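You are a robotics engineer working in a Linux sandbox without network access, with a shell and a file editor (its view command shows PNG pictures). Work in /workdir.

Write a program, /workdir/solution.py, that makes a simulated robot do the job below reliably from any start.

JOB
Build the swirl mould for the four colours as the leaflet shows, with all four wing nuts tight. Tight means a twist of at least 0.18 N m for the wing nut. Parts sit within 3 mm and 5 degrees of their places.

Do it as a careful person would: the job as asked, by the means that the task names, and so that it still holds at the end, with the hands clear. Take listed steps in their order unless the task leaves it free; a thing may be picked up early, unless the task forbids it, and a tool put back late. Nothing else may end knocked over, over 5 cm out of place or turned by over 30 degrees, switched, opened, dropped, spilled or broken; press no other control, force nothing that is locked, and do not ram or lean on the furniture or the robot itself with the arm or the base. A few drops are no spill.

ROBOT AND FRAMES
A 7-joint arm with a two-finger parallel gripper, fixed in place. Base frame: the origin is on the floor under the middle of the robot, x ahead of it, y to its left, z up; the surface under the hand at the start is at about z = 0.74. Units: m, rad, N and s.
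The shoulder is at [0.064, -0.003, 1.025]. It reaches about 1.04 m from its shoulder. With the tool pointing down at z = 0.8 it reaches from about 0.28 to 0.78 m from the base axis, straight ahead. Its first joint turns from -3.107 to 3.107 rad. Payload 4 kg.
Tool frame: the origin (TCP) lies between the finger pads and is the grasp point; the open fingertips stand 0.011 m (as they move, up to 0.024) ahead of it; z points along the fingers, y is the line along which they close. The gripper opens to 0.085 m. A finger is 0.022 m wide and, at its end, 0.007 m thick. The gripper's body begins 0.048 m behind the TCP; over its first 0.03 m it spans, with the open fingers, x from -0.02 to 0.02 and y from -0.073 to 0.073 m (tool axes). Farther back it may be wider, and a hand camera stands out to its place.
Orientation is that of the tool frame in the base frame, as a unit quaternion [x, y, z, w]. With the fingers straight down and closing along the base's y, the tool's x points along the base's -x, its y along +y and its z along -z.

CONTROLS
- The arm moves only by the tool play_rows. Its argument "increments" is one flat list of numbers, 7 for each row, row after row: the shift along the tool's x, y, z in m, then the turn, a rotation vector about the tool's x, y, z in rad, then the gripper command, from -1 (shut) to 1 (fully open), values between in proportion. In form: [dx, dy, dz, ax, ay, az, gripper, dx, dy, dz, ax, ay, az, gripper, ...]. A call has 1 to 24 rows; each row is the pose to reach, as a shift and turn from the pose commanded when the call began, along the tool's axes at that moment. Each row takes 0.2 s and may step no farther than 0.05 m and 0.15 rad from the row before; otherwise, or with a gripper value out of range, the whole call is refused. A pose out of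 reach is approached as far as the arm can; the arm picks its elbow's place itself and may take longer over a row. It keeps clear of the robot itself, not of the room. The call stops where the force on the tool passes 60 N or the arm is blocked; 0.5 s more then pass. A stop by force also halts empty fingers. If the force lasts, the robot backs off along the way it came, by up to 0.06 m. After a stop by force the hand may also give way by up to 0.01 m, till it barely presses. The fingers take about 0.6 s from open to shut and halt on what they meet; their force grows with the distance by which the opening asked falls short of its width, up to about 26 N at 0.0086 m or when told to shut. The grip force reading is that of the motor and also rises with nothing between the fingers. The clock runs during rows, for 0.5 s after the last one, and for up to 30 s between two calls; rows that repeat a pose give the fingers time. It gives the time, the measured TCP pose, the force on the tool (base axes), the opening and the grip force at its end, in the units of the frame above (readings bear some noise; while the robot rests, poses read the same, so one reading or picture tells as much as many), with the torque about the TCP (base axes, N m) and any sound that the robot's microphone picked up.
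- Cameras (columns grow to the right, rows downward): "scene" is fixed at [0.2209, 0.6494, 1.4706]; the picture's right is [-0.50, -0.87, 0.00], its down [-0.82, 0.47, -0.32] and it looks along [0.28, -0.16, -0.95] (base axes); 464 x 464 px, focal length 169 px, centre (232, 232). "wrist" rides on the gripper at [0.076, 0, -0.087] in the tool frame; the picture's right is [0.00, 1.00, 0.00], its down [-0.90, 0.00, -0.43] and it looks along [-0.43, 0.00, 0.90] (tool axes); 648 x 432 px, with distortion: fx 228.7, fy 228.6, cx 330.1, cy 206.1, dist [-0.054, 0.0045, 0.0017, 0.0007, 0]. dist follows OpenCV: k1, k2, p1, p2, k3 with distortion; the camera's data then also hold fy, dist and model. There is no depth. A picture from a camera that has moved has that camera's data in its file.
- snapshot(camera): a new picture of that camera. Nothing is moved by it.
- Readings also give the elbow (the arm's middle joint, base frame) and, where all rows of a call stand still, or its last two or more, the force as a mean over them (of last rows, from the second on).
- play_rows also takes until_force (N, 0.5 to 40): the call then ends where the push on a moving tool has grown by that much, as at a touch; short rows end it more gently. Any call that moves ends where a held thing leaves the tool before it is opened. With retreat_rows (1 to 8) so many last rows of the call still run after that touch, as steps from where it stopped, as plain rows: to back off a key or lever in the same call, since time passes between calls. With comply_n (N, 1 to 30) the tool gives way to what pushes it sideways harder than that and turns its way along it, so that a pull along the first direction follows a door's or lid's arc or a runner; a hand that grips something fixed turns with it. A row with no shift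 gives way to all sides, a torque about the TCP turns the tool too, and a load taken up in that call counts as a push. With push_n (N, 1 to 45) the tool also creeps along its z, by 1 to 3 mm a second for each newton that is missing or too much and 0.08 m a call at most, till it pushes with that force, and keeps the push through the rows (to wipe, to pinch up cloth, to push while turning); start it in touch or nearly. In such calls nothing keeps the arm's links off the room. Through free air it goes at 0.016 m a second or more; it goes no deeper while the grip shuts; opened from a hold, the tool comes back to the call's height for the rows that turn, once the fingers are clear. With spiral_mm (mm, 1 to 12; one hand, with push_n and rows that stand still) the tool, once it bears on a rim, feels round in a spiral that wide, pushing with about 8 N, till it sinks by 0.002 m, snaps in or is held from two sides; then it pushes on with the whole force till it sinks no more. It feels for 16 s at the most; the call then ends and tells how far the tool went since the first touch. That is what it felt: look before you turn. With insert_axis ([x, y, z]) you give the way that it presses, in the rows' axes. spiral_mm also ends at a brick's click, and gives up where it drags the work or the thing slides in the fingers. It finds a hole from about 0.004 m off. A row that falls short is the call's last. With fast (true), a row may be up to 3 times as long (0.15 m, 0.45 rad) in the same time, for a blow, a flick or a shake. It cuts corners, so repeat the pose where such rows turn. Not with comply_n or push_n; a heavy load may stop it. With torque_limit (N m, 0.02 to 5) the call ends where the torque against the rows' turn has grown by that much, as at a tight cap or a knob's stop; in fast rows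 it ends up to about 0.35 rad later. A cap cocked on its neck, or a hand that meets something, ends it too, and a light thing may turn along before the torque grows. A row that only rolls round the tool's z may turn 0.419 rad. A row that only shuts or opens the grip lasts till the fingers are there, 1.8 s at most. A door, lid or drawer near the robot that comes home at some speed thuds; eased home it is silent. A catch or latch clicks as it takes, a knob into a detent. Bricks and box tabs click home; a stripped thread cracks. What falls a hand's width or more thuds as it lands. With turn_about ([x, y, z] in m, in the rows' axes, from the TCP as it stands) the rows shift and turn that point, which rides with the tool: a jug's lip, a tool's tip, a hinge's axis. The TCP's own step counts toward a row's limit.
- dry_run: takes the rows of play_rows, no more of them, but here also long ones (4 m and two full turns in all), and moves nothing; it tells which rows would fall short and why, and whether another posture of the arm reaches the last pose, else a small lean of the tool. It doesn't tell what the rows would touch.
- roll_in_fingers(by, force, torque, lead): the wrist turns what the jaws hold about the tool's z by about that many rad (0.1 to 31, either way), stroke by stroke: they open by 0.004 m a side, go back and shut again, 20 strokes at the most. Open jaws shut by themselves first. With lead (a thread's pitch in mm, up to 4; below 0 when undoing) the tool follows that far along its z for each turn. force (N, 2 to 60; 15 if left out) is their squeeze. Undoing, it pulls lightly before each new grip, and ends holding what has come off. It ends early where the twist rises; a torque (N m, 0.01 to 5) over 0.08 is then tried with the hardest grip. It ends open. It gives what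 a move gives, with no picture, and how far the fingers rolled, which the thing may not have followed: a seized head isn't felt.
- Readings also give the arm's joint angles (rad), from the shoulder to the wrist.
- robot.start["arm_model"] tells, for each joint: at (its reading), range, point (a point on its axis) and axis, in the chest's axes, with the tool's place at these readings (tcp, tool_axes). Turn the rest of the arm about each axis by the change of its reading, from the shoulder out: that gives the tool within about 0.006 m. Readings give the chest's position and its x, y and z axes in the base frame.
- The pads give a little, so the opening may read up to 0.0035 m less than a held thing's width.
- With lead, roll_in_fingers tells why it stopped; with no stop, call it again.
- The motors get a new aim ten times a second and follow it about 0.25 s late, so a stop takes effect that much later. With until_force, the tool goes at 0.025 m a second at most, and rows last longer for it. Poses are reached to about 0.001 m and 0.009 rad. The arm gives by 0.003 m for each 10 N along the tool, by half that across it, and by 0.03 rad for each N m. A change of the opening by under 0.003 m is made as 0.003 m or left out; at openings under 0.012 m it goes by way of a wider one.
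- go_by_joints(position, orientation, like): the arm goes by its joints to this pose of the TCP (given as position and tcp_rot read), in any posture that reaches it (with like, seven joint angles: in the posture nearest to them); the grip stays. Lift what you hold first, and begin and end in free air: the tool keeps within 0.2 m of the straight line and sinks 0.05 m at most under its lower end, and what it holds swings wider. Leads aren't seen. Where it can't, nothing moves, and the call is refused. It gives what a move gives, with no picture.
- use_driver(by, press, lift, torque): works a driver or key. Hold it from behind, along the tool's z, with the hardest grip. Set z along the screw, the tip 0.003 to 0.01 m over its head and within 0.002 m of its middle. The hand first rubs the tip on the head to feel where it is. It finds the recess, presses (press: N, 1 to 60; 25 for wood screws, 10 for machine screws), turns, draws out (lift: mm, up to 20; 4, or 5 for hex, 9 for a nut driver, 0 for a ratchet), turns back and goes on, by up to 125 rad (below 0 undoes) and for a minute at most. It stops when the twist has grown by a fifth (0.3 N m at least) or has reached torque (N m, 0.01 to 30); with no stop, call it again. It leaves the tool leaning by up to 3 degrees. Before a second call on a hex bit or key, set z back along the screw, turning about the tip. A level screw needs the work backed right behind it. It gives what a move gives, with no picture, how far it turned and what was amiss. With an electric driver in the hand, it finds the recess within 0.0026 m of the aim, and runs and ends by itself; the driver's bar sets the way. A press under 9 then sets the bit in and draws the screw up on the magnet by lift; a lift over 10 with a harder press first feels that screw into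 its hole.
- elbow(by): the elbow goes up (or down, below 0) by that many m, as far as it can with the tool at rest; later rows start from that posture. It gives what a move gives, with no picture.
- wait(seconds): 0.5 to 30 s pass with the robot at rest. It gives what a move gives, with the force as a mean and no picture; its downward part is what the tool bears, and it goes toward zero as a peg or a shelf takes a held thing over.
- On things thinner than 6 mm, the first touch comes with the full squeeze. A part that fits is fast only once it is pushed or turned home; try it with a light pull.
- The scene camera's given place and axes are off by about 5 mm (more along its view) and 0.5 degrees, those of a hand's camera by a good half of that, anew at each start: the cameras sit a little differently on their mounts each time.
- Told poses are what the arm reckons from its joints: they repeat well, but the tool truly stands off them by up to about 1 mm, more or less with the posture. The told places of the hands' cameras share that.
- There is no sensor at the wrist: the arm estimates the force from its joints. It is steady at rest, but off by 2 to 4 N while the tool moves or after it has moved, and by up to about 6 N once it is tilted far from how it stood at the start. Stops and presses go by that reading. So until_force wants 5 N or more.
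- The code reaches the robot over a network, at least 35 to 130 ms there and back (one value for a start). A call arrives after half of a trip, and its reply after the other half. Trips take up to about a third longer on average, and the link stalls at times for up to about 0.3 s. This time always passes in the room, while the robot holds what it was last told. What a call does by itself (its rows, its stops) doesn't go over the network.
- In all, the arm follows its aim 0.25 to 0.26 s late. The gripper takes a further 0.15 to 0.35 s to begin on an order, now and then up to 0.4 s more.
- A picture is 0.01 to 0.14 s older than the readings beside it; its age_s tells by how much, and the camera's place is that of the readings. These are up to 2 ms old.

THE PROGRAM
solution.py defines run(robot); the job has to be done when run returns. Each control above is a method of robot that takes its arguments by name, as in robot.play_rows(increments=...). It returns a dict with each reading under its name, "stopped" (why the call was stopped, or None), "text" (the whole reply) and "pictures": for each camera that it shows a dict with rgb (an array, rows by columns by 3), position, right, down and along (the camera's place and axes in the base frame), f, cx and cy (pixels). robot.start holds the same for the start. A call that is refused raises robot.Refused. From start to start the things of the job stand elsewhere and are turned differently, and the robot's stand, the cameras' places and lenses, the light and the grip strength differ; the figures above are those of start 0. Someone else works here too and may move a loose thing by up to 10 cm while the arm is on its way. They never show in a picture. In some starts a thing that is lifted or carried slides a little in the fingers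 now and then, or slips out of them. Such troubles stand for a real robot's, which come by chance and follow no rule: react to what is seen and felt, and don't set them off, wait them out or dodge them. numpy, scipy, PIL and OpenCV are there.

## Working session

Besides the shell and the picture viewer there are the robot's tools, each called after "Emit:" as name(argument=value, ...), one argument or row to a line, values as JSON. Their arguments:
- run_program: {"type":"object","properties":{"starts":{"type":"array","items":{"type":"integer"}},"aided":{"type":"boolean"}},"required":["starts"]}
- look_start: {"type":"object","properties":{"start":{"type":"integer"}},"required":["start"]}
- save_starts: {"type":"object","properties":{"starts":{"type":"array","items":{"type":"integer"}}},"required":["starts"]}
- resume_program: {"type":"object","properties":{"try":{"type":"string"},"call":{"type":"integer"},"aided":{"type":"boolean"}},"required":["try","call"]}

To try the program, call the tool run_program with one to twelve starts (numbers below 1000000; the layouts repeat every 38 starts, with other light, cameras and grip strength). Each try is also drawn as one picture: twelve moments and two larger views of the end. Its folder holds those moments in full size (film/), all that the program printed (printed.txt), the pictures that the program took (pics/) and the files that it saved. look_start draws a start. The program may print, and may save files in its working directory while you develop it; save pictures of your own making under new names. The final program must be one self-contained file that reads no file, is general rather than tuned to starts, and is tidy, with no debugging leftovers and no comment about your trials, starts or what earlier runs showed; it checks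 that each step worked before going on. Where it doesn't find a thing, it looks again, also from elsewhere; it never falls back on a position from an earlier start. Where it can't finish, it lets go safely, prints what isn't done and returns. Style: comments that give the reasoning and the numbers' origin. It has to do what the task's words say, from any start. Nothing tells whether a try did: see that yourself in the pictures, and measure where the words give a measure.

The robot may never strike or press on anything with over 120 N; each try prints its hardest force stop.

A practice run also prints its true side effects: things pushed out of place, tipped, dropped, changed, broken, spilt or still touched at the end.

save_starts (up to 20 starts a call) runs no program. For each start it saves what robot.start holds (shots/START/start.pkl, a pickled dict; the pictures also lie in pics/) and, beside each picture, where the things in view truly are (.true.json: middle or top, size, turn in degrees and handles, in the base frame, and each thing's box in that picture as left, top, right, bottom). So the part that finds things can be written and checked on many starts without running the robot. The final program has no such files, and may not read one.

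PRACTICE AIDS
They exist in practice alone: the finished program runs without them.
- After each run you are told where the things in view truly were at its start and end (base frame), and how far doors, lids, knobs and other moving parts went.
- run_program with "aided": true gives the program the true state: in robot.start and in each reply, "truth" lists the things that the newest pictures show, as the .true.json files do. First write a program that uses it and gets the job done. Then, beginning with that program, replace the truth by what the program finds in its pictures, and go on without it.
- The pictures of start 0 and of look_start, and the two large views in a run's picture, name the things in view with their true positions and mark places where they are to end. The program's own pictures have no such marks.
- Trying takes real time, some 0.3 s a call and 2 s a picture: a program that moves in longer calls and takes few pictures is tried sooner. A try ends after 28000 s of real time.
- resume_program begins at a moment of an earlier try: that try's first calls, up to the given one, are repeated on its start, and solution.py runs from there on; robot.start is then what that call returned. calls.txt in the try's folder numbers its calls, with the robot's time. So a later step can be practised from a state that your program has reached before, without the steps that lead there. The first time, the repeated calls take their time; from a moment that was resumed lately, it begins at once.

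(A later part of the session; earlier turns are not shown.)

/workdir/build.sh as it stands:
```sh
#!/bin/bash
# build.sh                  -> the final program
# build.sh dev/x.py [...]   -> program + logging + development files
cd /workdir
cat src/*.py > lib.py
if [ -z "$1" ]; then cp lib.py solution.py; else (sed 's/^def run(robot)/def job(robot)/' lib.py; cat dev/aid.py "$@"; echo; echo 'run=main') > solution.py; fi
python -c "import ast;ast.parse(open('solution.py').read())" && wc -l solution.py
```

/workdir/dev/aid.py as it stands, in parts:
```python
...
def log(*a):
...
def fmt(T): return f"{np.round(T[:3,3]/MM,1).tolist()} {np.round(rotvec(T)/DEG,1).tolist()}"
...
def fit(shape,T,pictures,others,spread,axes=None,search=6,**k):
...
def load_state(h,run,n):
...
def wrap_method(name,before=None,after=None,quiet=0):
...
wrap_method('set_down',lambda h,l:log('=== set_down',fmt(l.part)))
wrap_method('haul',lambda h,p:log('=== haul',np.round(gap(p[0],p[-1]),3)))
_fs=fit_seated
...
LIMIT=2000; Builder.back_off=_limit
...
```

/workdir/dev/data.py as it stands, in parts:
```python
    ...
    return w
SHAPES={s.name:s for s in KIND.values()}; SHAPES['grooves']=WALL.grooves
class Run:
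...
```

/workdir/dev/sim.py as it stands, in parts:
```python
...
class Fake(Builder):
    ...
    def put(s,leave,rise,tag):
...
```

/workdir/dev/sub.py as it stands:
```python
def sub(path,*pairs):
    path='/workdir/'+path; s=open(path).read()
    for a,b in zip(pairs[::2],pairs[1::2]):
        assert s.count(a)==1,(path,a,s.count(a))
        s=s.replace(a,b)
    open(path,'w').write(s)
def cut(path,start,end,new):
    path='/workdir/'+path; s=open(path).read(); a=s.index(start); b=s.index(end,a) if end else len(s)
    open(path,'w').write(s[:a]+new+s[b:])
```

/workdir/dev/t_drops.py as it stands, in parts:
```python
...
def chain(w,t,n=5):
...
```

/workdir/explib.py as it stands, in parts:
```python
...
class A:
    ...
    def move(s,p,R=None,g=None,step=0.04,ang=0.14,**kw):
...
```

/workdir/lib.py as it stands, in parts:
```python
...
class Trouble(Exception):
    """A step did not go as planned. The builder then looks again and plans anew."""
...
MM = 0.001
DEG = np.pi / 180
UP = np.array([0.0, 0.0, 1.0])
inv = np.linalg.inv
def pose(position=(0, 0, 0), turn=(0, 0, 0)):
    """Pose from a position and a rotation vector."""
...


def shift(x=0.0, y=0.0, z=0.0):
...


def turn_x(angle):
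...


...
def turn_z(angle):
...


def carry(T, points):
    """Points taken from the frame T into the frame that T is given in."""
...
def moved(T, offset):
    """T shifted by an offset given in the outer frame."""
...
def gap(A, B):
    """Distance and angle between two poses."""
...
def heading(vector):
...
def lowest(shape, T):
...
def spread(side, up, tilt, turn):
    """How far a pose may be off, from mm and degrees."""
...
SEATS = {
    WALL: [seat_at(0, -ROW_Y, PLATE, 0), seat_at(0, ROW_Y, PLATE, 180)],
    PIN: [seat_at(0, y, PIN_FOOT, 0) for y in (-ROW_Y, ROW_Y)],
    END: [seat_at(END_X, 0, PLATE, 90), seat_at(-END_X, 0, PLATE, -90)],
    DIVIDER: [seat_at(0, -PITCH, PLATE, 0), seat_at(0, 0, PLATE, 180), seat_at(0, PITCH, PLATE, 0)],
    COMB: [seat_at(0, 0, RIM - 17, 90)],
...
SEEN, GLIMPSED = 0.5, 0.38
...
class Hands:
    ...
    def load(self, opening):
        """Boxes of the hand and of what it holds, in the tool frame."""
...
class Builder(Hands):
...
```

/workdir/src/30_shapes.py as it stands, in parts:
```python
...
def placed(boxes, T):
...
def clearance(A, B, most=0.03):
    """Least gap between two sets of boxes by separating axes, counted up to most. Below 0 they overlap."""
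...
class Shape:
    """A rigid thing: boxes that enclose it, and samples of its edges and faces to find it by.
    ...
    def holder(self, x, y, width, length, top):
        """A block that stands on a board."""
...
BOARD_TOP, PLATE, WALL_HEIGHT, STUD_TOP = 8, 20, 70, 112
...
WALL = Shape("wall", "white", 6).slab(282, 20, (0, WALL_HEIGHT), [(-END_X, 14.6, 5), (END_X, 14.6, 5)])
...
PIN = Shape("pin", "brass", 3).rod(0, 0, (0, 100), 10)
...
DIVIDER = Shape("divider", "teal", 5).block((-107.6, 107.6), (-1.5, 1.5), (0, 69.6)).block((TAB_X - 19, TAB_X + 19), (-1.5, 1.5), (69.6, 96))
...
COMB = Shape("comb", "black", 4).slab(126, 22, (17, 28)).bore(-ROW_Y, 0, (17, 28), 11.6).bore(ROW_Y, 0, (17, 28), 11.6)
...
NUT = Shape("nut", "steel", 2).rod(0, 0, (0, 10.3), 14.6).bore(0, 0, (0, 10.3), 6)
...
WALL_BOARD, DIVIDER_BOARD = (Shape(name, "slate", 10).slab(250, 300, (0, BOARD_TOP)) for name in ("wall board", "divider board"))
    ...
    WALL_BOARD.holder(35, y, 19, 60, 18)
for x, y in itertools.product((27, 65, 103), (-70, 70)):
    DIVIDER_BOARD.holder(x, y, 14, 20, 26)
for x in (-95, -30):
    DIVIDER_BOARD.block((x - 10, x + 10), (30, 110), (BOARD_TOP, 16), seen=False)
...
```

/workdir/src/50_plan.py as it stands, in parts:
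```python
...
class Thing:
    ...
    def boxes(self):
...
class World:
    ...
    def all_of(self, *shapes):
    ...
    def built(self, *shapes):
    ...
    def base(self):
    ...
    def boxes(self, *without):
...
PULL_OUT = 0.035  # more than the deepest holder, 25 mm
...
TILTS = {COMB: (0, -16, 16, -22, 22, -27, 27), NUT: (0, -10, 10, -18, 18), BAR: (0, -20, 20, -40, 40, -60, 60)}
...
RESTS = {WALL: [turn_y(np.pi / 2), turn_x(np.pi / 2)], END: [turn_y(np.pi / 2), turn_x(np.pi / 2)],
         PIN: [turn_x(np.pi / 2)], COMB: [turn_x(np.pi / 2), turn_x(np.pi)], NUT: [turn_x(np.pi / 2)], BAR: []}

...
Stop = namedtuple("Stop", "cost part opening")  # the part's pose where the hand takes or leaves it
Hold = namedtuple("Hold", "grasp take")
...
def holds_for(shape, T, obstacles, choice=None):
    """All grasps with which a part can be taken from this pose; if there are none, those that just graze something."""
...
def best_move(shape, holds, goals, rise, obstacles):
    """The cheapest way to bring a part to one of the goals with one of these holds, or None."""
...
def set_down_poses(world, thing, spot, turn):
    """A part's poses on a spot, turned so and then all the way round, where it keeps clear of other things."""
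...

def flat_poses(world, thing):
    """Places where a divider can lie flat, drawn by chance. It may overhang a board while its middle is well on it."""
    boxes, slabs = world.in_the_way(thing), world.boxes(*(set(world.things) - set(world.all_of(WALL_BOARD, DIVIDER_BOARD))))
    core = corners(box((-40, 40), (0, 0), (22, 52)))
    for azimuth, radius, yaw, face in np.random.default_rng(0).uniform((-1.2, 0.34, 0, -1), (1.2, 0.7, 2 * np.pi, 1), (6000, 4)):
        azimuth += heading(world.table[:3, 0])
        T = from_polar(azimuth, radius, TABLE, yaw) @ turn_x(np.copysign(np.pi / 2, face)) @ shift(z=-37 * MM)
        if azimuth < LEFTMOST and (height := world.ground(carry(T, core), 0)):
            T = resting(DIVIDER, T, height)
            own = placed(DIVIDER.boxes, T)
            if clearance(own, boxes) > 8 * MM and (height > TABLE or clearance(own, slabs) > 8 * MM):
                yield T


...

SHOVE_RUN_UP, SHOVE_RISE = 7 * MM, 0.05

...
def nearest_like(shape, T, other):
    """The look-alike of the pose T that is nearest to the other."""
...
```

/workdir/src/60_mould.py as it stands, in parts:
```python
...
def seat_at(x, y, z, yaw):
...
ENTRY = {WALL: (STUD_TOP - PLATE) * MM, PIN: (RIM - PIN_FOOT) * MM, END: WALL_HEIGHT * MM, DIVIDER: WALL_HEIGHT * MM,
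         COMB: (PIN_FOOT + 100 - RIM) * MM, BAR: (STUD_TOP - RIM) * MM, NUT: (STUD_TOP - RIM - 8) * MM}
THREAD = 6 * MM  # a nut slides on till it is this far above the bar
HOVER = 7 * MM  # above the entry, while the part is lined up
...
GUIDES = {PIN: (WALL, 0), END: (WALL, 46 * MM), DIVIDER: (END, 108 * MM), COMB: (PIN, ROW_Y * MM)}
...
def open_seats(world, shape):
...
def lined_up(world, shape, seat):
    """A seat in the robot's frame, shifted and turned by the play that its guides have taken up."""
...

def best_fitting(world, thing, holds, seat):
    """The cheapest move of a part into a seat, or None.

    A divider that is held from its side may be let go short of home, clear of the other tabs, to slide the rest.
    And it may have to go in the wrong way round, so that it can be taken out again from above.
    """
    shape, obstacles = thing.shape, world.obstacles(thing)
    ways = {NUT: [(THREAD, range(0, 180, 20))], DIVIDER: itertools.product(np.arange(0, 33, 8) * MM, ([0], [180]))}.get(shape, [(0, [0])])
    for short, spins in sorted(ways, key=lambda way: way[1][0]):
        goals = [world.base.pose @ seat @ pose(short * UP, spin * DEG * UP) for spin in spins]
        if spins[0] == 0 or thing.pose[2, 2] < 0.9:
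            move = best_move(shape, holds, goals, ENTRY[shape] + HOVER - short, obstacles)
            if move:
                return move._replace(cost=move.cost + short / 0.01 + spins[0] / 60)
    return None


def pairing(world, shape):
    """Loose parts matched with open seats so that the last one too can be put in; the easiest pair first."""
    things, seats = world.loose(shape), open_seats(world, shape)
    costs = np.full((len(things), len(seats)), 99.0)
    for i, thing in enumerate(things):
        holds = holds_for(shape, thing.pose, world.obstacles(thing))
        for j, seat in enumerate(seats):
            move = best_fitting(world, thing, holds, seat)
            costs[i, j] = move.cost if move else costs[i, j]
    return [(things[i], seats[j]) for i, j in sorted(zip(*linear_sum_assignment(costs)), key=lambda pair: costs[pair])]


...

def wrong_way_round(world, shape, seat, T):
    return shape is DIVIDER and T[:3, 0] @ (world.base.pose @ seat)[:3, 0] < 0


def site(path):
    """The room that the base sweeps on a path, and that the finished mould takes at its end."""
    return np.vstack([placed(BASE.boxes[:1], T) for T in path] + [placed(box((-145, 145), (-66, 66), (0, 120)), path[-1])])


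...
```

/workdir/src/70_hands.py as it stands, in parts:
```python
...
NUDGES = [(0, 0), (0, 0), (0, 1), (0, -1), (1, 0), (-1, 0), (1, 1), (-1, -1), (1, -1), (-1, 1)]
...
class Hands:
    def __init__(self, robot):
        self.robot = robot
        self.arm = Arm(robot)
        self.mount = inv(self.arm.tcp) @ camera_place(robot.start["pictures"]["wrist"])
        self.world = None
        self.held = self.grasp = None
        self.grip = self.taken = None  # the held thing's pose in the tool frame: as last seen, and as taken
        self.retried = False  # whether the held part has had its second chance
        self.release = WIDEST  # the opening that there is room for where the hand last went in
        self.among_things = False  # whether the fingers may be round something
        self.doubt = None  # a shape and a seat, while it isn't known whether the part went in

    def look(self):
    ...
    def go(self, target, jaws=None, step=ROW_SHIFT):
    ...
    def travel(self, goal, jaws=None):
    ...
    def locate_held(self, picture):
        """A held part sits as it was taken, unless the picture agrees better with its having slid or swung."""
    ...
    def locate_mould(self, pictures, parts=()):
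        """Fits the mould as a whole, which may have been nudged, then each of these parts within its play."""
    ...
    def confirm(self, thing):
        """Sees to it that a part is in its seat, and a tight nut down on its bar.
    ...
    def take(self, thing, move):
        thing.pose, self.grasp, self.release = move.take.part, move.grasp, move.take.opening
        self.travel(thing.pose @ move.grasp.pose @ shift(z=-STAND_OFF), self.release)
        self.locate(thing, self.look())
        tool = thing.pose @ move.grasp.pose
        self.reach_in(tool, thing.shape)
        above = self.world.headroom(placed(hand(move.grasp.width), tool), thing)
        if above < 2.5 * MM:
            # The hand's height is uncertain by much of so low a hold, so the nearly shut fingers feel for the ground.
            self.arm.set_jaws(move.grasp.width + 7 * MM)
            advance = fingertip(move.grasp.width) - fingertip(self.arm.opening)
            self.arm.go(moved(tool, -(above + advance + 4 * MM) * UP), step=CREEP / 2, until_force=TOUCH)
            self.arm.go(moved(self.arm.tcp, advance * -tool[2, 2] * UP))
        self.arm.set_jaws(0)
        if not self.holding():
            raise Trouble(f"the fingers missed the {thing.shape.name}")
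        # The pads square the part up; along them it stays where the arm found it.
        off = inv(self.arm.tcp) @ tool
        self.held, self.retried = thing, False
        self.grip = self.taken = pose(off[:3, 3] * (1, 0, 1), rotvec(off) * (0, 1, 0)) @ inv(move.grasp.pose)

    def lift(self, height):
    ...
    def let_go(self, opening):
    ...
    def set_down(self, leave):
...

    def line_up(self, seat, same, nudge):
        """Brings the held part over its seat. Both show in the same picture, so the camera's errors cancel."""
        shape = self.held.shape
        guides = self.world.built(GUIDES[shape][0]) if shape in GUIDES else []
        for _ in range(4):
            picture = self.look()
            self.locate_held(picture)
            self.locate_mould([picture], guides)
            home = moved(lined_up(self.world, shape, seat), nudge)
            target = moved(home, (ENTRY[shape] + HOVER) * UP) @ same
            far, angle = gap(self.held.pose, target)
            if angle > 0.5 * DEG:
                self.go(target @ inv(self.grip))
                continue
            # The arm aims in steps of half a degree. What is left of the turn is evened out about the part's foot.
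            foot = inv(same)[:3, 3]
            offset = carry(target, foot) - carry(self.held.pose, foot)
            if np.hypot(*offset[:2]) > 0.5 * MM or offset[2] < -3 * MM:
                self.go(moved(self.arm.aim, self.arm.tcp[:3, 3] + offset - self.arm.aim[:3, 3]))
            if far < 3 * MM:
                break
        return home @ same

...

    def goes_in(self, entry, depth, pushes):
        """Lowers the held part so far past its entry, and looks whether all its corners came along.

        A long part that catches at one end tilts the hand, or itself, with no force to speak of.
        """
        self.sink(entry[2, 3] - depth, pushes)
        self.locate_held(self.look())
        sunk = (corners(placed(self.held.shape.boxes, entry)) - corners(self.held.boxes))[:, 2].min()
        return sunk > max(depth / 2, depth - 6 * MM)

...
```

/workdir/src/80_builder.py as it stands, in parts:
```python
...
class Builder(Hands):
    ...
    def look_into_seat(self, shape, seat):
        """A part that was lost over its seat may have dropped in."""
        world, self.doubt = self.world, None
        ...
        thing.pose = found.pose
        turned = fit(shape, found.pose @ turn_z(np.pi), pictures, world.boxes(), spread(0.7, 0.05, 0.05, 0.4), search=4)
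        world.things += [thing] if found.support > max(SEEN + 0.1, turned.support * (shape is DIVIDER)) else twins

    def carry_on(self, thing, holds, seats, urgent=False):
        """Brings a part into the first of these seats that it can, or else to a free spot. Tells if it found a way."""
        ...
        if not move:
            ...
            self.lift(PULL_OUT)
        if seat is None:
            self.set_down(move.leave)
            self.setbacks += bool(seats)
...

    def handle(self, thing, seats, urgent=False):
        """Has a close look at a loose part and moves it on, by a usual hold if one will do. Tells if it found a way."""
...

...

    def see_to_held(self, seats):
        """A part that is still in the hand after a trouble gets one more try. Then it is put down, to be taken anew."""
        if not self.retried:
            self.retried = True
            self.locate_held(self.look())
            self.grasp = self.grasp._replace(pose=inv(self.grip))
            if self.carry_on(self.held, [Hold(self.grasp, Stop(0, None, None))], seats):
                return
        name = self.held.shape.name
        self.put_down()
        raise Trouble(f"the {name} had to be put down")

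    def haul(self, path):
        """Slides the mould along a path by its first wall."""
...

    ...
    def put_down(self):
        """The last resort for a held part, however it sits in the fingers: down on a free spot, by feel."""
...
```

```bash
cd /workdir; cp -r src /tmp/src_before_slots; cat > dev/tmp.py <<'E'
from sub import *
sub('src/30_shapes.py','''for x, y in itertools.product((27, 65, 103), (-70, 70)):
    DIVIDER_BOARD.holder(x, y, 14, 20, 26)
''','''SLOTS_X, SLOT_TOP = (27, 65, 103), 26
CHEEKS = Shape("holders", "slate", 2)  # the divider board's holders in detail: each is two cheeks with a slot between
for x, y in itertools.product(SLOTS_X, (-70, 70)):
    DIVIDER_BOARD.holder(x, y, 14, 20, SLOT_TOP)
    CHEEKS.holder(x - 4.5, y, 4.7, 19.6, SLOT_TOP - 0.4).holder(x + 4.5, y, 4.7, 19.6, SLOT_TOP - 0.4)
''')
cut('src/50_plan.py','def flat_poses(','SHOVE_RUN_UP, SHOVE_RISE =','''def at_holders(world, thing, upright):
    """Poses of a divider that stands in its board's holders, or that lies across them with room under its tab."""
    if upright:
        local = [seat_at(x, y, BOARD_TOP, yaw) for x, y, yaw in itertools.product(SLOTS_X, (0, -20, 20), (-90, 90))]
    else:
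        local = [seat_at(x, y, SLOT_TOP + 1.5, yaw) @ turn_x(tilt * DEG) @ shift(z=-35 * MM)
                 for x, y, yaw, tilt in itertools.product((46, 84), (-30, 0, 30), (-90, 90), (-90, 90))]
    boards = world.all_of(DIVIDER_BOARD)
    others = world.boxes(thing, *boards)
    return [board.pose @ T for board in boards for T in local if clearance(placed(DIVIDER.boxes, board.pose @ T), others) > 1.5 * MM]


def best_set_down(world, thing, holds, spots, urgent=False):
    """A move to a free spot that stands the part up or, failing that, rests it so that the next move can stand or fit it.

    A divider can stand only in its holders. If it is urgent that the part leaves its place, any rest will do.
    """
    shape, obstacles = thing.shape, np.vstack([world.obstacles(thing), world.keep_out[-1:]])
    if shape is DIVIDER:
        standing = [at_holders(world, thing, True)] * (len(spots) + 1)
        rests = [(at_holders(world, thing, False), standing[0])]
    else:
        standing = [[T for tilt in TILTS.get(shape, (0,)) for T in set_down_poses(world, thing, spot, turn_x(tilt * DEG))]
                    for spot in spots]
        rests = []
    for goals in standing[:1 if shape is DIVIDER else None]:
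        if move := best_move(shape, holds, goals, PULL_OUT, obstacles):
            return move
    elsewhere = ((set_down_poses(world, thing, spot, rest), goals) for rest in RESTS[shape] for spot, goals in zip(spots, standing))
    for poses, goals in itertools.chain(rests, elsewhere):
        while move := best_move(shape, holds, poses, PULL_OUT, obstacles):
            then = holds_for(shape, move.leave.part, obstacles)
            if (urgent or best_move(shape, then, goals, PULL_OUT, obstacles)
                    or any(best_fitting(world, thing, then, seat) for seat in open_seats(world, shape))):
                return move
            poses = [T for T in poses if np.any(np.greater(gap(nearest_like(shape, T, move.leave.part), move.leave.part), (0.05, 20 * DEG)))]
    return None


''')
sub('src/50_plan.py','''         PIN: [turn_x(np.pi / 2)], COMB''','''         DIVIDER: [turn_x(np.pi / 2), turn_x(-np.pi / 2)],
         PIN: [turn_x(np.pi / 2)], COMB''')
cut('src/60_mould.py','def best_fitting(','def pairing(','''def best_fitting(world, thing, holds, seat):
    """The cheapest move of a part into a seat, or None. A nut is left where its thread begins, at any turn."""
    shape, T = thing.shape, world.base.pose @ seat
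    goals = [T @ pose(THREAD * UP, spin * DEG * UP) for spin in range(0, 180, 20)] if shape is NUT else [T]
    return best_move(shape, holds, goals, ENTRY[shape] + HOVER - (goals[0] - T)[2, 3], world.obstacles(thing))


''')
cut('src/60_mould.py','def wrong_way_round(','def site(','')
cut('src/70_hands.py','    def line_up(','    def goes_in(','''    def line_up(self, find_entry, nudge):
        """Brings the held part over where it has to enter. Both show in the same picture, so the camera's errors cancel."""
        for _ in range(4):
            picture = self.look()
            self.locate_held(picture)
            entry = moved(find_entry(picture), nudge)
            target = moved(entry, HOVER * UP)
            far, angle = gap(self.held.pose, target)
            if angle > 0.5 * DEG:
                self.go(target @ inv(self.grip))
                continue
            # The arm aims in steps of half a degree. What is left of the turn is evened out about the part's foot.
            foot = carry(inv(target), (*target[:2, 3], lowest(self.held.shape, target)))
            offset = carry(target, foot) - carry(self.held.pose, foot)
            if np.hypot(*offset[:2]) > 0.5 * MM or offset[2] < -3 * MM:
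                self.go(moved(self.arm.aim, self.arm.tcp[:3, 3] + offset - self.arm.aim[:3, 3]))
            if far < 3 * MM:
                break
        return entry

    def slide_in(self, home, depth, find_entry):
        """Lines the held part up and lowers it by this depth past its entry. Where it catches, it tries a little aside."""
        self.travel(moved(home, (depth + HOVER + 0.015) * UP) @ inv(self.grip))
        for x, y in NUDGES:
            entry = self.line_up(find_entry, carry(turn_z(heading(home[:3, 0])), (x, y, 0)) * 0.9 * MM)
            if self.goes_in(entry, 7 * MM, 1) and self.goes_in(entry, depth, 3):
                return
            self.lift(entry[2, 3] + HOVER - self.held.pose[2, 3])
        raise Trouble(f"the {self.held.shape.name} does not go in")

    def build_in(self, seat, leave):
        def find_entry(picture):
            self.locate_mould([picture], world.built(GUIDES[shape][0]) if shape in GUIDES else [])
            return moved(lined_up(world, shape, seat), ENTRY[shape] * UP) @ same

        world, thing, shape = self.world, self.held, self.held.shape
        short = THREAD * (shape is NUT)
        same = inv(world.base.pose @ seat) @ moved(leave.part, -short * UP)
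        self.doubt = shape, seat
        self.slide_in(leave.part, ENTRY[shape] - short, find_entry)
        thing.seat, self.doubt = seat, None
        self.let_go(leave.opening)
        self.confirm(thing)

    def stand_in_holders(self, leave):
        def find_entry(picture):
            found = fit(CHEEKS, board.pose, [picture], self.world.boxes(board), spread(2, 0.4, 0.05, 0.7), search=6)
            if found.support < GLIMPSED:
                raise Trouble("the holders are not where they were")
            board.pose = found.pose
            return moved(board.pose @ slot, depth * UP)

        board, depth = self.world.all_of(DIVIDER_BOARD)[0], (SLOT_TOP - BOARD_TOP) * MM
        slot = inv(board.pose) @ leave.part
        self.slide_in(leave.part, depth, find_entry)
        self.let_go(leave.opening)

''')
sub('src/70_hands.py','self.retried = False  # whether the held part has had its second chance','self.retries = 0  # troubles with the part that is now held',
 'self.held, self.retried = thing, False','self.held, self.retries = thing, 0')
cut('src/80_builder.py','''        if seat is None:
            self.set_down(move.leave)''','    def handle(','''        if seat is not None:
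            self.build_in(seat, move.leave)
        elif thing.shape is DIVIDER and move.leave.part[2, 2] > 0.9:
            self.stand_in_holders(move.leave)
        else:
            self.set_down(move.leave)
        self.setbacks += bool(seats) and seat is None
        return True

''')
cut('src/80_builder.py','    def see_to_held(','    def haul(','''    def see_to_held(self, seats):
        """A part that is still in the hand after a trouble gets one more try. Then it is set down, to be taken anew."""
        self.retries += 1
        if self.retries <= 2:
            self.locate_held(self.look())
            self.grasp = self.grasp._replace(pose=inv(self.grip))
            if self.carry_on(self.held, [Hold(self.grasp, Stop(0, None, None))], seats if self.retries == 1 else []):
                return
        name = self.held.shape.name
        self.put_down()
        raise Trouble(f"the {name} had to be put down")

''')
sub('src/80_builder.py','''        turned = fit(shape, found.pose @ turn_z(np.pi), pictures, world.boxes(), spread(0.7, 0.05, 0.05, 0.4), search=4)
        world.things += [thing] if found.support > max(SEEN + 0.1, turned.support * (shape is DIVIDER)) else twins''','''        world.things += [thing] if found.support > SEEN + 0.1 else twins''')
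sub('dev/aid.py',"wrap_method('haul',","wrap_method('stand_in_holders',lambda h,l:log('=== holders',fmt(l.part)))\nwrap_method('haul',")
sub('dev/data.py',"SHAPES['grooves']=WALL.grooves","SHAPES['grooves']=WALL.grooves; SHAPES['holders']=CHEEKS")
E
cd dev; python tmp.py; cd ..; ./build.sh dev/full.py; cat dev/sim.py | head -50; cd dev; time OMP_NUM_THREADS=1 timeout 550 python t_drops.py $(cat /tmp/dv.txt) | grep divider
```

```text
2462 solution.py
# the real Builder.step with the hands faked
from data import *
import time
def lean(T): return np.degrees(np.arccos(np.clip(-T[2,2],-1,1)))
class Fake(Builder):
    def __init__(s,w):
        s.world=w; s.random=np.random.default_rng(0); s.held=s.doubt=None; s.setbacks=0; s.out=[]; s.at=from_polar(heading(w.table[:3,0]),0.5,1.05,0)
    def look(s): return None
    def confirm(s,*a): pass
    def look_closely(s,t): pass
    def shove(s,t,a,b): s.out.append('shove'); t.pose=moved(t.pose,(b-a)[:3,3]-SHOVE_RUN_UP*unit((b-a)[:3,3]))
    def take(s,t,m):
        t.pose=m.take.part; A=t.pose@m.grasp.pose; s.m=m; s.held=t
        s.r1=route(s.at,A@shift(z=-STAND_OFF),hand(m.take.opening),s.world.obstacles()); s.at=A
    def lift(s,h): s.at=moved(s.at,h*UP)
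    def put(s,leave,rise,tag):
        t,m=s.held,s.m; B=leave.part@m.grasp.pose
        r2=route(s.at,moved(B,rise*UP),np.vstack([hand(m.grasp.width),placed(t.shape.boxes,inv(m.grasp.pose))]),s.world.obstacles(t))
        if tag or lean(s.at)>11 or not(s.r1 and r2): s.out.append(f"{t.shape.name[0]}{tag}{lean(s.at):.0f}/{lean(B):.0f}"+('' if s.r1 else '!R1')+('' if r2 else '!R2'))
        s.at=B@shift(z=-STAND_OFF); t.pose=leave.part; s.held=None
        if tag: t.pose=tipped(t.shape,t.pose,lowest(t.shape,t.pose))
    def set_down(s,leave): s.put(leave,PULL_OUT,'s' if abs(leave.part[2,2])>0.85 else 'R')
    def slide_in(s,seat,leave): t=s.held; short=lowest(t.shape,leave.part)-lowest(t.shape,s.world.base.pose@seat); s.put(leave,ENTRY[t.shape]-short+HOVER+0.015,''); t.pose=moved(t.pose,-short*UP*(t.shape is DIVIDER))
    def let_go(s,o): pass
    def screw_down(s,n): n.tight=True
    def haul(s,path):
        d=gap(path[0],path[-1]); s.out.append(f'H{d[0]*1000:.0f},{d[1]/DEG:.0f}'); s.world.move_mould(path[-1])
def play(w,n=45):
    f=Fake(w); t0=time.time()
    try:
        for _ in range(n):
            if not f.step(): break
        else: f.out.append('!LOOP')
    except Trouble as e: f.out.append(f'!{e} [{len(w.loose(due(w)))}]')
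    return ' '.join(f.out)+f' {time.time()-t0:.0f}s'
def one(i): return play(true_world(i))
if __name__=='__main__':
    from multiprocessing import Pool
    L=[int(a) for a in sys.argv[1:]] or range(38)
    with Pool(2) as p:
        for i,o in zip(L,p.imap(one,L)): print(i,o,flush=True)
divider else {'fit': 13, 'set fit': 11, 'set set fit': 4, 'shove shove shove shove shove LOOP': 4, 'set set set fit': 2, 'NOMOVE': 1, 'shove set fit': 1}
divider mould {'fit': 26, 'set fit': 17, 'set set fit': 4, 'NOHOLD': 3, 'Set fit': 3, 'shove NOMOVE': 2, 'shove shove shove shove Set LOOP': 1, 'Set set fit': 1, 'Fit': 1}
real	0m44.447s
user	1m22.859s
sys	0m0.114s
```

```bash
cd /workdir; cat dev/quick.py; cat > dev/resume.py <<'E'

# practice only: go on from a saved state, and stop after a kind of part
_init=Builder.__init__
def _resumed(h,robot):
    _init(h,robot)
    if RESUME: load_state(h,*RESUME)
Builder.__init__=_resumed
_due=due
def due(w):
    s=_due(w); order=list(SEATS)
    return None if s is None or order.index(s)>order.index(UNTIL) else s
RESUME=None; UNTIL=NUT; LIMIT=9000
E
python - <<'E'
import sys; sys.path.insert(0,'dev')
from sub import *
cut('dev/sim.py',"    def slide_in(s,seat","    def let_go(","""    def build_in(s,seat,leave): t=s.held; s.put(leave,ENTRY[t.shape]-THREAD*(t.shape is NUT)+HOVER+0.015,''); t.seat=seat
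    def stand_in_holders(s,leave): s.put(leave,0.04,'h')
""")
E
echo "RESUME=('027_start29',604); UNTIL=DIVIDER" > /tmp/p.py; ./build.sh dev/resume.py /tmp/p.py
```

```text
# screw down only the first nut
_sd=Builder.screw_down
def screw_down(self,nut):
    if any(t.tight for t in self.world.built(NUT)): nut.tight=True
    else: _sd(self,nut)
Builder.screw_down=screw_down
2474 solution.py
```

Emit:
resume_program(
  try="027_start29",
  call=604,
  aided=true,
)

```text
start 29: the program ran to its end; ended at 1416 s after 122 calls; force stops 0; side effects: none; picture: runs/028_start29/film.png
truly, at the start (base frame, m): mould base middle [0.514, 0.382, 0.796], turned -47.0 degrees; brass pin middle [0.223, 0.397, 0.798], turned -45.0 degrees; brass pin middle [0.266, 0.439, 0.798], turned -45.0 degrees; long mould wall middle [0.161, 0.723, 0.775], turned 58.0 degrees; long mould wall middle [0.217, 0.567, 0.783], turned 45.0 degrees; slotted mould end middle [0.209, 0.468, 0.783], turned 45.0 degrees; slotted mould end middle [0.316, 0.573, 0.783], turned 45.0 degrees; divider middle [0.677, 0.095, 0.796], turned 45.0 degrees; divider middle [0.704, 0.068, 0.796], turned -135.0 degrees; divider middle [0.731, 0.041, 0.796], turned 45.0 degrees; spacer comb middle [0.472, 0.58, 0.754], turned -55.0 degrees; clamp bar middle [0.641, 0.23, 0.76], turned -45.0 degrees; clamp bar middle [0.687, 0.184, 0.76], turned -45.0 degrees; wing nut middle [0.402, 0.203, 0.747], turned 149.0 degrees; wing nut middle [0.607, 0.129, 0.755], turned 131.0 degrees; wing nut middle [0.51, 0.018, 0.747], turned -86.0 degrees
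truly, at the end (base frame, m): mould base middle [0.514, 0.382, 0.796], turned -47.0 degrees; brass pin middle [0.476, 0.346, 0.798], turned 135.0 degrees; brass pin middle [0.552, 0.417, 0.798], turned 143.0 degrees; long mould wall middle [0.552, 0.417, 0.795], turned 133.0 degrees; long mould wall middle [0.476, 0.346, 0.795], turned -47.0 degrees; slotted mould end middle [0.59, 0.302, 0.795], turned 43.0 degrees; slotted mould end middle [0.438, 0.462, 0.795], turned 43.0 degrees; divider middle [0.498, 0.368, 0.808], turned 134.0 degrees; divider middle [0.53, 0.397, 0.808], turned 133.0 degrees; divider middle [0.513, 0.383, 0.808], turned -46.0 degrees; spacer comb middle [0.371, 0.312, 0.754], turned -58.0 degrees; clamp bar middle [0.669, -0.123, 0.744], turned -120.0 degrees; clamp bar middle [0.687, 0.184, 0.76], turned -45.0 degrees; wing nut middle [0.608, 0.128, 0.755], turned 131.0 degrees; wing nut middle [0.51, 0.018, 0.747], turned -86.0 degrees; wing nut middle [0.488, 0.188, 0.747], turned 70.0 degrees
Setback: the fingers missed the divider.
Not done: 1 comb(s) to put in, 2 bar(s) to put in, 4 nut(s) to put in.
```

```bash
cd /workdir; grep -n "===" runs/028_start29/log.txt | cut -c1-150; sed -n '/=== take/,$p' runs/028_start29/log.txt | grep -v "fit mould\|fit end\|fit wall" | cut -c1-210 | grep -v "^#[0-9]* snapshot" | awk 'NR<14 || NR>30' | head -110
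```

```text
1:=== BACK call 604
3:=== ROUND call 605
33:=== STOCK complete
34:=== STEP call 634 t=1213.6 built 9
42:=== holds divider 22 err=[0.6, 0.1, -0.0] tilt 88/87 yaw -96.0/-95.6
43:=== take divider lean 37 50 w 0.038 open 0.06 0.06 cost 3.22
51:=== TROUBLE the fingers missed the divider
52:=== BACK call 646
56:=== ROUND call 649
85:=== STOCK complete
86:=== STEP call 677 t=1314.3 built 9
93:=== holds divider 24 err=[-0.2, 0.2, -0.1] tilt 88/87 yaw -96.0/-96.2
94:=== take divider lean 37 50 w 0.038 open 0.06 0.06 cost 3.22
102:=== holders [745.2, 54.9, 747.5] [-0.1, 0.0, -135.1]
126:=== STEP call 701 t=1375.5 built 9
133:=== holds divider 96 err=[0.1, 0.1, 0.0] tilt 0/0 yaw -135.0/-135.1
134:=== take divider lean 10 10 w 0.038 open 0.06 0.06 cost 0.31
180:=== STEP call 725 t=1414.2 built 10
181:=== BACK call 725
=== take divider lean 37 50 w 0.038 open 0.06 0.06 cost 3.22
#641 play_rows 24  t=1257.1 p=[0.1331, 0.5883, 0.9031] F=[-0.1, 1.1, 1.1] M=[-0.19, 0.02, 0.16] op=0.0601 ff=0.2 j3=-0.38  
#642 play_rows 12  t=1260.0 p=[0.1511, 0.5798, 0.8234] F=[-0.8, 1.1, 1.9] M=[-0.21, -0.22, 0.27] op=0.0601 ff=0.1 j3=-0.298  
   fit divider p15 n=165 s=0.87 d=[-0.1, -0.0, -0.1] [-0.1, 0.2, -0.2]
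#644 play_rows 1  t=1260.9 p=[0.1365, 0.5814, 0.804] F=[-1.8, 1.4, 0.9] M=[-0.27, -0.24, 0.18] op=0.0601 ff=0.1 j3=-0.302  
#645 play_rows 6 {'until_force': 7} t=1263.0 p=[0.1151, 0.5817, 0.7749] F=[1.1, 2.4, 2.6] M=[-0.4, 0.01, 0.33] op=0.0601 ff=0.0 j3=-0.305  
#646 play_rows 5  t=1265.4 p=[0.115, 0.581, 0.7771] F=[-0.2, 1.2, 5.8] M=[-0.46, -0.02, 0.43] op=0.0 ff=21.4 j3=-0.305  
=== TROUBLE the fingers missed the divider
=== BACK call 646
#647 play_rows 5  t=1268.0 p=[0.1151, 0.5809, 0.7773] F=[-0.1, 2.3, 1.1] M=[-0.31, 0.05, 0.36] op=0.0608 ff=0.0 j3=-0.305  
#648 play_rows 4  t=1269.4 p=[0.1519, 0.5786, 0.8229] F=[-1.5, 1.5, -0.2] M=[-0.45, -0.02, 0.47] op=0.0608 ff=0.1 j3=-0.295  
#649 play_rows 9  t=1272.5 p=[0.1522, 0.5788, 0.96] F=[-0.2, 0.8, 0.7] M=[-0.18, -0.07, 0.26] op=0.0608 ff=0.0 j3=-0.302  
=== ROUND call 649
=== STEP call 677 t=1314.3 built 9
#678 play_rows 9  t=1337.6 p=[0.0813, 0.6427, 0.8161] F=[-0.5, -0.6, 1.5] M=[0.04, 0.09, 0.16] op=0.0853 ff=0.1 j3=-0.253  
#680 play_rows 24  t=1343.1 p=[0.0811, 0.6429, 0.8154] F=[0.0, 0.5, 0.1] M=[-0.14, 0.09, 0.04] op=0.0853 ff=0.2 j3=0.318  
#681 play_rows 2  t=1344.0 p=[0.0808, 0.6432, 0.8158] F=[-0.5, 1.6, 1.5] M=[-0.26, 0.01, 0.14] op=0.0853 ff=0.1 j3=0.347  
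   fit divider p28 n=323 s=0.63 d=[0.1, -0.0, 0.1] [0.1, -0.0, 0.1]
=== holds divider 24 err=[-0.2, 0.2, -0.1] tilt 88/87 yaw -96.0/-96.2
=== take divider lean 37 50 w 0.038 open 0.06 0.06 cost 3.22
#683 play_rows 14  t=1349.2 p=[0.1509, 0.5783, 0.8224] F=[-0.9, 0.9, 0.8] M=[-0.23, -0.09, 0.25] op=0.0605 ff=0.0 j3=0.133  
   fit divider p30 n=165 s=0.85 d=[0.4, -0.1, -0.2] [-0.1, -0.0, -0.1]
#685 play_rows 1  t=1350.3 p=[0.1356, 0.5791, 0.8026] F=[0.3, 2.6, 1.1] M=[-0.5, 0.06, 0.47] op=0.0605 ff=0.1 j3=0.12  
#686 play_rows 6 {'until_force': 7} t=1352.3 p=[0.1144, 0.5803, 0.7751] F=[1.2, 1.2, 2.4] M=[-0.25, 0.07, 0.34] op=0.0605 ff=0.1 j3=0.131  
#687 play_rows 5  t=1354.3 p=[0.1148, 0.5808, 0.7751] F=[0.8, 0.8, 1.9] M=[-0.25, 0.07, 0.27] op=0.0382 ff=30.4 j3=0.131  
#688 play_rows 4  t=1355.7 p=[0.1147, 0.5808, 0.8105] F=[0.2, 0.5, 0.3] M=[-0.23, 0.05, 0.3] op=0.0382 ff=29.8 j3=0.133  
=== holders [745.2, 54.9, 747.5] [-0.1, 0.0, -135.1]
#689 play_rows 24  t=1361.8 p=[0.6386, 0.1217, 0.9745] F=[-0.8, -0.3, 1.1] M=[-0.02, 0.18, 0.3] op=0.0382 ff=30.3 j3=0.84  
#690 play_rows 8  t=1364.7 p=[0.6868, 0.0311, 0.8757] F=[-0.7, 1.7, 1.9] M=[0.18, 0.28, 0.13] op=0.0382 ff=30.9 j3=0.937  
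#691 elbow 0 {'by': 0.2} t=1367.8 p=[0.687, 0.0311, 0.8761] F=[0.2, 0.2, 2.7] M=[0.24, 0.36, 0.1] op=0.0382 ff=30.7 j3=0.147  {'out of reach, approached as far as the arm can': 'row 1'}
   fit divider p31 n=128 s=0.85 d=[-0.3, -0.5, -0.4] [0.1, 0.1, 0.0]
   fit divider p31 n=128 s=0.88 d=[-0.7, -0.4, -1.5] [-0.1, 0.4, 0.1]
   fit holders p31 n=78 s=0.76 d=[-0.4, 0.6, 0.0] [-0.0, 0.0, 0.1]
#693 play_rows 1  t=1368.8 p=[0.687, 0.0321, 0.8617] F=[1.1, 1.3, 1.0] M=[-0.01, 0.27, 0.06] op=0.0382 ff=30.8 j3=0.161  
   fit divider p32 n=128 s=0.86 d=[-0.4, -0.7, -0.4] [-0.1, 0.1, 0.0]
   fit divider p32 n=128 s=0.88 d=[-0.7, -0.6, -1.8] [-0.3, 0.4, 0.1]
   fit holders p32 n=62 s=0.65 d=[0.0, -0.7, -0.0] [-0.0, -0.0, -0.2]
#695 play_rows 1  t=1369.7 p=[0.6867, 0.0308, 0.8612] F=[-0.2, 1.8, 1.7] M=[0.01, 0.25, 0.1] op=0.0382 ff=31.1 j3=0.161  
#696 play_rows 3 {'until_force': 7} t=1370.9 p=[0.6862, 0.0304, 0.8473] F=[0.5, 1.9, 2.6] M=[0.08, 0.43, -0.06] op=0.0382 ff=31.3 j3=0.175  
   fit divider p33 n=125 s=0.82 d=[-0.1, -0.4, -0.4] [0.1, 0.0, 0.1]
   fit divider p33 n=125 s=0.87 d=[-0.2, -0.3, -1.8] [-0.1, 0.2, 0.1]
#698 play_rows 2 {'until_force': 7} t=1372.0 p=[0.6863, 0.0303, 0.837] F=[-0.3, 1.8, 5.9] M=[0.08, 0.42, 0.02] op=0.0382 ff=31.3 j3=0.183  
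   fit divider p34 n=123 s=0.81 d=[-0.2, -0.7, -0.5] [-0.1, 0.1, 0.0]
   fit divider p34 n=123 s=0.83 d=[-0.4, -0.7, -1.9] [-0.4, 0.3, 0.1]
#700 play_rows 5  t=1374.2 p=[0.6868, 0.0304, 0.8358] F=[1.0, 1.4, 2.3] M=[0.0, 0.44, -0.17] op=0.0605 ff=0.0 j3=0.183  
#701 play_rows 4  t=1375.5 p=[0.6534, 0.0627, 0.8747] F=[0.0, 0.7, 1.1] M=[-0.07, 0.36, 0.03] op=0.0605 ff=0.0 j3=0.148  
=== STEP call 701 t=1375.5 built 9
#702 play_rows 16  t=1379.5 p=[0.7446, 0.0544, 0.9036] F=[-2.0, 0.9, 1.3] M=[-0.24, -0.31, 0.04] op=0.0853 ff=0.1 j3=-0.253  
#704 play_rows 24  t=1385.0 p=[0.7447, 0.0547, 0.9031] F=[-0.3, 0.2, 1.5] M=[-0.05, -0.05, 0.1] op=0.0853 ff=0.0 j3=-0.572  
#705 play_rows 2  t=1386.0 p=[0.7449, 0.0549, 0.9035] F=[-0.9, 0.2, 0.8] M=[-0.05, -0.13, 0.11] op=0.0853 ff=0.0 j3=-0.586  
   fit divider p35 n=300 s=0.85 d=[0.0, -0.3, 0.1] [-0.2, 0.0, -0.0]
=== holds divider 96 err=[0.1, 0.1, 0.0] tilt 0/0 yaw -135.0/-135.1
=== take divider lean 10 10 w 0.038 open 0.06 0.06 cost 0.31
#707 play_rows 13  t=1391.0 p=[0.6945, 0.0227, 0.9038] F=[1.0, 0.1, 1.6] M=[0.02, 0.21, 0.0] op=0.0605 ff=0.0 j3=-0.723  
#708 elbow 0 {'by': 0.2} t=1392.7 p=[0.6946, 0.0227, 0.9041] F=[0.1, 0.5, 2.2] M=[0.05, 0.11, -0.05] op=0.0605 ff=0.0 j3=-0.319  {'out of reach, approached as far as the arm can': 'row 1'}
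   fit divider p37 n=156 s=0.84 d=[-0.1, 0.3, -0.1] [0.1, -0.1, 0.1]
#710 play_rows 1  t=1393.7 p=[0.6979, 0.0199, 0.8783] F=[-1.4, 0.6, 0.2] M=[0.01, -0.04, 0.07] op=0.0605 ff=0.1 j3=-0.312  
#711 play_rows 6 {'until_force': 7} t=1395.7 p=[0.7016, 0.0157, 0.8439] F=[-1.2, 2.2, 1.6] M=[-0.3, -0.1, 0.17] op=0.0605 ff=0.0 j3=-0.302  
#712 play_rows 5  t=1397.9 p=[0.7016, 0.0153, 0.8443] F=[-1.4, 2.0, 1.9] M=[-0.27, -0.09, 0.17] op=0.0382 ff=30.7 j3=-0.302  
#713 play_rows 4  t=1399.3 p=[0.7018, 0.0154, 0.8798] F=[-0.6, 1.9, -0.1] M=[-0.32, -0.08, 0.15] op=0.0382 ff=30.7 j3=-0.314  
#714 play_rows 22  t=1404.3 p=[0.4908, 0.44, 0.9494] F=[0.0, 1.4, 1.7] M=[-0.12, -0.09, 0.21] op=0.0382 ff=31.1 j3=-0.086  
   fit divider p38 n=153 s=0.57 d=[0.9, 0.5, -1.7] [0.5, -0.6, -0.4]
   fit divider p38 n=153 s=0.87 d=[-0.1, 2.5, -5.4] [1.5, -0.0, 0.0]
#716 play_rows 1  t=1405.2 p=[0.4908, 0.4406, 0.9386] F=[-0.1, 0.0, 0.0] M=[-0.04, 0.04, 0.15] op=0.0382 ff=30.4 j3=-0.086  
   fit divider p39 n=157 s=0.89 d=[-0.0, 0.0, -0.1] [-0.0, -0.1, -0.1]
   fit divider p39 n=157 s=0.90 d=[-0.0, 0.0, -0.2] [-0.0, -0.0, -0.1]
#718 play_rows 1  t=1406.2 p=[0.4896, 0.441, 0.9385] F=[0.6, 0.0, 0.2] M=[-0.02, 0.11, 0.1] op=0.0382 ff=30.9 j3=-0.086  
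#719 play_rows 3 {'until_force': 7} t=1407.5 p=[0.4899, 0.441, 0.9232] F=[-0.1, 2.0, 2.4] M=[-0.15, -0.02, 0.3] op=0.0382 ff=30.7 j3=-0.087  
   fit divider p40 n=153 s=0.90 d=[0.0, 0.0, -0.0] [-0.0, -0.1, -0.0]
   fit divider p40 n=153 s=0.90 d=[0.0, 0.0, -0.1] [-0.0, -0.1, -0.0]
#721 play_rows 11 {'until_force': 7} t=1410.8 p=[0.4905, 0.441, 0.8611] F=[-1.0, 0.3, 2.0] M=[-0.15, -0.21, 0.24] op=0.0382 ff=31.2 j3=-0.087  
   fit divider p41 n=83 s=0.92 d=[0.0, -0.3, 0.2] [-0.2, -0.0, 0.1]
   fit divider p41 n=83 s=0.93 d=[0.2, -0.7, 0.3] [-0.4, -0.1, 0.0]
#723 play_rows 5  t=1412.9 p=[0.4903, 0.4408, 0.8606] F=[-0.1, 0.2, 1.9] M=[0.01, 0.01, 0.2] op=0.0601 ff=0.0 j3=-0.087  
#724 play_rows 4  t=1414.2 p=[0.4963, 0.4468, 0.9199] F=[-1.9, 1.0, 0.8] M=[-0.22, -0.24, 0.13] op=0.0601 ff=0.1 j3=-0.084  
   fit pin p42 n=48 s=0.69 d=[-0.3, 0.4, 0.0] [-0.0, -0.0, -0.0]
   fit pin p42 n=0 s=0.00 d=[-0.0, -0.0, -0.0] [0.0, -0.0, -0.0]
   fit divider p42 n=94 s=0.91 d=[0.3, -0.5, -0.0] [-0.0, -0.0, 0.1]
=== STEP call 725 t=1414.2 built 10
=== BACK call 725
#726 play_rows 5  t=1416.1 p=[0.4788, 0.4289, 0.9593] F=[1.2, 0.3, 2.5] M=[0.07, 0.08, 0.08] op=0.0601 ff=0.1 j3=-0.091  
```

```bash
cd /workdir/dev; time OMP_NUM_THREADS=1 timeout 570 python t_drops.py; python - <<'E'
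import pickle
for r in pickle.load(open('/workdir/data/drops_out.pkl','rb')):
    if r[3].split()[-1].isupper(): print(r)
E
```

```text
wall else {'fit': 12, 'Set fit': 3, 'set fit': 2, 'Fit': 2, 'shove Fit': 1}
wall mould {'fit': 24, 'set fit': 12, 'Set fit': 3, 'shove shove shove shove shove LOOP': 1, 'shove Set fit': 1, 'set set fit': 1}
pin else {'Set fit': 8, 'set fit': 7, 'NOHOLD': 5, 'fit': 2, 'shove NOHOLD': 1, 'shove Set fit': 1, 'Set set fit': 1, 'shove shove shove shove shove LOOP': 1, 'shove set fit': 1}
pin mould {'NOHOLD': 17, 'fit': 10, 'Set fit': 2, 'set fit': 2, 'shove NOHOLD': 1}
end else {'fit': 7, 'set fit': 6, 'set set fit': 5, 'Set set fit': 3, 'Set fit': 1}
end mould {'fit': 10, 'set set fit': 10, 'set fit': 8, 'shove shove shove Set set LOOP': 1, 'NOHOLD': 1}
divider else {'fit': 13, 'set fit': 11, 'set set fit': 4, 'shove shove shove shove shove LOOP': 4, 'set set set fit': 2, 'NOMOVE': 1, 'shove set fit': 1}
divider mould {'fit': 26, 'set fit': 17, 'set set fit': 4, 'NOHOLD': 3, 'Set fit': 3, 'shove NOMOVE': 2, 'shove shove shove shove Set LOOP': 1, 'Set set fit': 1, 'Fit': 1}
comb else {'fit': 5, 'set fit': 3, 'set': 2, 'shove shove shove shove shove LOOP': 1}
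comb mould {'fit': 10, 'set fit': 9, 'set': 2, 'shove set set fit': 1, 'Set fit': 1}
bar else {'set': 11, 'fit': 9, 'Set': 4, 'Fit': 3, 'shove shove shove shove shove LOOP': 2, 'Set Fit': 2, 'shove shove Fit': 1, 'shove Fit': 1, 'shove shove shove shove NOHOLD': 1, 'shove shove fit': 1}
bar mould {'fit': 14, 'Fit': 6, 'Set Fit': 4, 'shove Fit': 4, 'NOHOLD': 4, 'shove shove shove shove shove LOOP': 3, 'shove fit': 2, 'set': 2, 'shove Set Fit': 1}
nut else {'fit': 15, 'set fit': 7, 'Fit': 6, 'set': 4, 'NOHOLD': 2, 'shove shove NOHOLD': 1, 'shove NOHOLD': 1, 'shove shove Fit': 1, 'shove fit': 1, 'shove shove shove shove shove LOOP': 1}
nut mould {'fit': 8, 'Fit': 6, 'NOHOLD': 4, 'set fit': 2, 'shove shove NOHOLD': 1, 'shove fit': 1}
(6, 'pin', 'else', 'NOHOLD')
(7, 'pin', 'else', 'NOHOLD')
(26, 'nut', 'else', 'NOHOLD')
(27, 'nut', 'mould', 'shove shove NOHOLD')
(38, 'pin', 'mould', 'NOHOLD')
(39, 'pin', 'mould', 'NOHOLD')
(46, 'divider', 'mould', 'shove NOMOVE')
(54, 'bar', 'mould', 'NOHOLD')
(65, 'pin', 'mould', 'NOHOLD')
(70, 'divider', 'else', 'shove shove shove shove shove LOOP')
(71, 'divider', 'else', 'shove shove shove shove shove LOOP')
(83, 'nut', 'mould', 'NOHOLD')
(85, 'nut', 'mould', 'NOHOLD')
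(95, 'pin', 'mould', 'NOHOLD')
(97, 'pin', 'mould', 'NOHOLD')
(111, 'bar', 'mould', 'shove shove shove shove shove LOOP')
(115, 'nut', 'mould', 'NOHOLD')
(120, 'pin', 'mould', 'NOHOLD')
(131, 'divider', 'mould', 'NOHOLD')
(135, 'bar', 'else', 'shove shove shove shove shove LOOP')
(144, 'wall', 'mould', 'shove shove shove shove shove LOOP')
(146, 'pin', 'mould', 'NOHOLD')
(147, 'pin', 'else', 'shove NOHOLD')
(148, 'pin', 'else', 'NOHOLD')
(154, 'divider', 'else', 'shove shove shove shove shove LOOP')
(157, 'divider', 'else', 'NOMOVE')
(164, 'bar', 'mould', 'shove shove shove shove shove LOOP')
(170, 'pin', 'mould', 'NOHOLD')
(171, 'pin', 'mould', 'shove NOHOLD')
(172, 'pin', 'else', 'NOHOLD')
(182, 'divider', 'mould', 'shove shove shove shove Set LOOP')
(187, 'bar', 'else', 'shove shove shove shove shove LOOP')
(193, 'nut', 'else', 'shove shove NOHOLD')
(207, 'pin', 'mould', 'NOHOLD')
(209, 'end', 'mould', 'shove shove shove Set set LOOP')
(212, 'divider', 'mould', 'shove NOMOVE')
(222, 'bar', 'mould', 'NOHOLD')
(227, 'bar', 'else', 'shove shove shove shove NOHOLD')
(237, 'divider', 'else', 'shove shove shove shove shove LOOP')
(246, 'bar', 'mould', 'shove shove shove shove shove LOOP')
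(256, 'pin', 'else', 'NOHOLD')
(257, 'pin', 'mould', 'NOHOLD')
(259, 'end', 'mould', 'NOHOLD')
(278, 'nut', 'else', 'shove NOHOLD')
(290, 'divider', 'mould', 'NOHOLD')
(310, 'pin', 'mould', 'NOHOLD')
(311, 'pin', 'mould', 'NOHOLD')
(319, 'comb', 'else', 'shove shove shove shove shove LOOP')
(322, 'bar', 'mould', 'NOHOLD')
(331, 'nut', 'else', 'NOHOLD')
(337, 'pin', 'mould', 'NOHOLD')
(364, 'pin', 'mould', 'NOHOLD')
(366, 'pin', 'mould', 'NOHOLD')
(379, 'bar', 'mould', 'NOHOLD')
(385, 'nut', 'mould', 'NOHOLD')
(386, 'nut', 'else', 'shove shove shove shove shove LOOP')
(394, 'pin', 'mould', 'NOHOLD')
(395, 'pin', 'mould', 'NOHOLD')
(401, 'divider', 'mould', 'NOHOLD')
(418, 'pin', 'else', 'shove shove shove shove shove LOOP')
real	4m44.723s
user	8m55.293s
sys	0m0.327s
```

```bash
cd /workdir; for f in runs/02[0-7]_*/log.txt; do awk -v f=$f '/=== take/{t=$3; n=0; rows=0; inj=0} /INJECT/{inj=1} /^#[0-9]* play_rows/{n++; if(index($0,"op=0.0 ")==0) last=$0} /TROUBLE/{ if(!inj && ($0 ~ /left the tool|slipped|moved in the fingers/)) print substr(f,6,11), t, "call", n, substr($0,13,110); }' $f; done; ls runs | grep -c "^02[0-7]"
```

```text
023_start49 comb call 21 the comb has moved in the fingers
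023_start49 comb call 35 the comb has moved in the fingers
023_start49 comb call 49 the comb has moved in the fingers
023_start49 comb call 63 the comb has moved in the fingers
023_start49 comb call 77 the comb has moved in the fingers
023_start49 comb call 91 the comb has moved in the fingers
023_start52 nut call 9 the arm did not get where it should (stopped in row 5: the held thing left the tool; the commanded pose is now
023_start52 nut call 10 the arm did not get where it should (stopped in row 12: the held thing left the tool; the commanded pose is no
023_start52 nut call 6 the arm did not get where it should (stopped in row 4: the held thing left the tool; the commanded pose is now
023_start52 nut call 7 the arm did not get where it should (stopped in row 4: the held thing left the tool; the commanded pose is now
023_start52 nut call 6 the arm did not get where it should (stopped in row 4: the held thing left the tool; the commanded pose is now
023_start52 nut call 6 the arm did not get where it should (stopped in row 21: the held thing left the tool; the commanded pose is no
023_start52 nut call 6 the arm did not get where it should (stopped in row 4: the held thing left the tool; the commanded pose is now
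023_start55 wall call 5 the arm did not get where it should (stopped in row 4: the held thing left the tool; the commanded pose is now
023_start55 divider call 507 the arm did not get where it should (stopped in row 8: the held thing left the tool; the commanded pose is now
024_start52 pin call 6 the arm did not get where it should (stopped in row 4: the held thing left the tool; the commanded pose is now
024_start55 divider call 7 the arm did not get where it should (stopped in row 4: the held thing left the tool; the commanded pose is now
025_start3/ wall call 5 the arm did not get where it should (stopped in row 4: the held thing left the tool; the commanded pose is now
025_start5/ divider call 5 the arm did not get where it should (stopped in row 4: the held thing left the tool; the commanded pose is now
026_start58 divider call 42 the arm did not get where it should (stopped in row 10: the held thing left the tool; the commanded pose is no
026_start59 end call 6 the arm did not get where it should (stopped in row 1: the held thing left the tool; the commanded pose is now
026_start62 bar call 9 the bar slipped out of the fingers
026_start62 nut call 9 the arm did not get where it should (stopped in row 4: the held thing left the tool; the commanded pose is now
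027_start26 pin call 13 the pin has moved in the fingers
027_start29 end call 6 the arm did not get where it should (stopped in row 1: the held thing left the tool; the commanded pose is now
027_start29 end call 7 the arm did not get where it should (stopped in row 1: the held thing left the tool; the commanded pose is now
30
```

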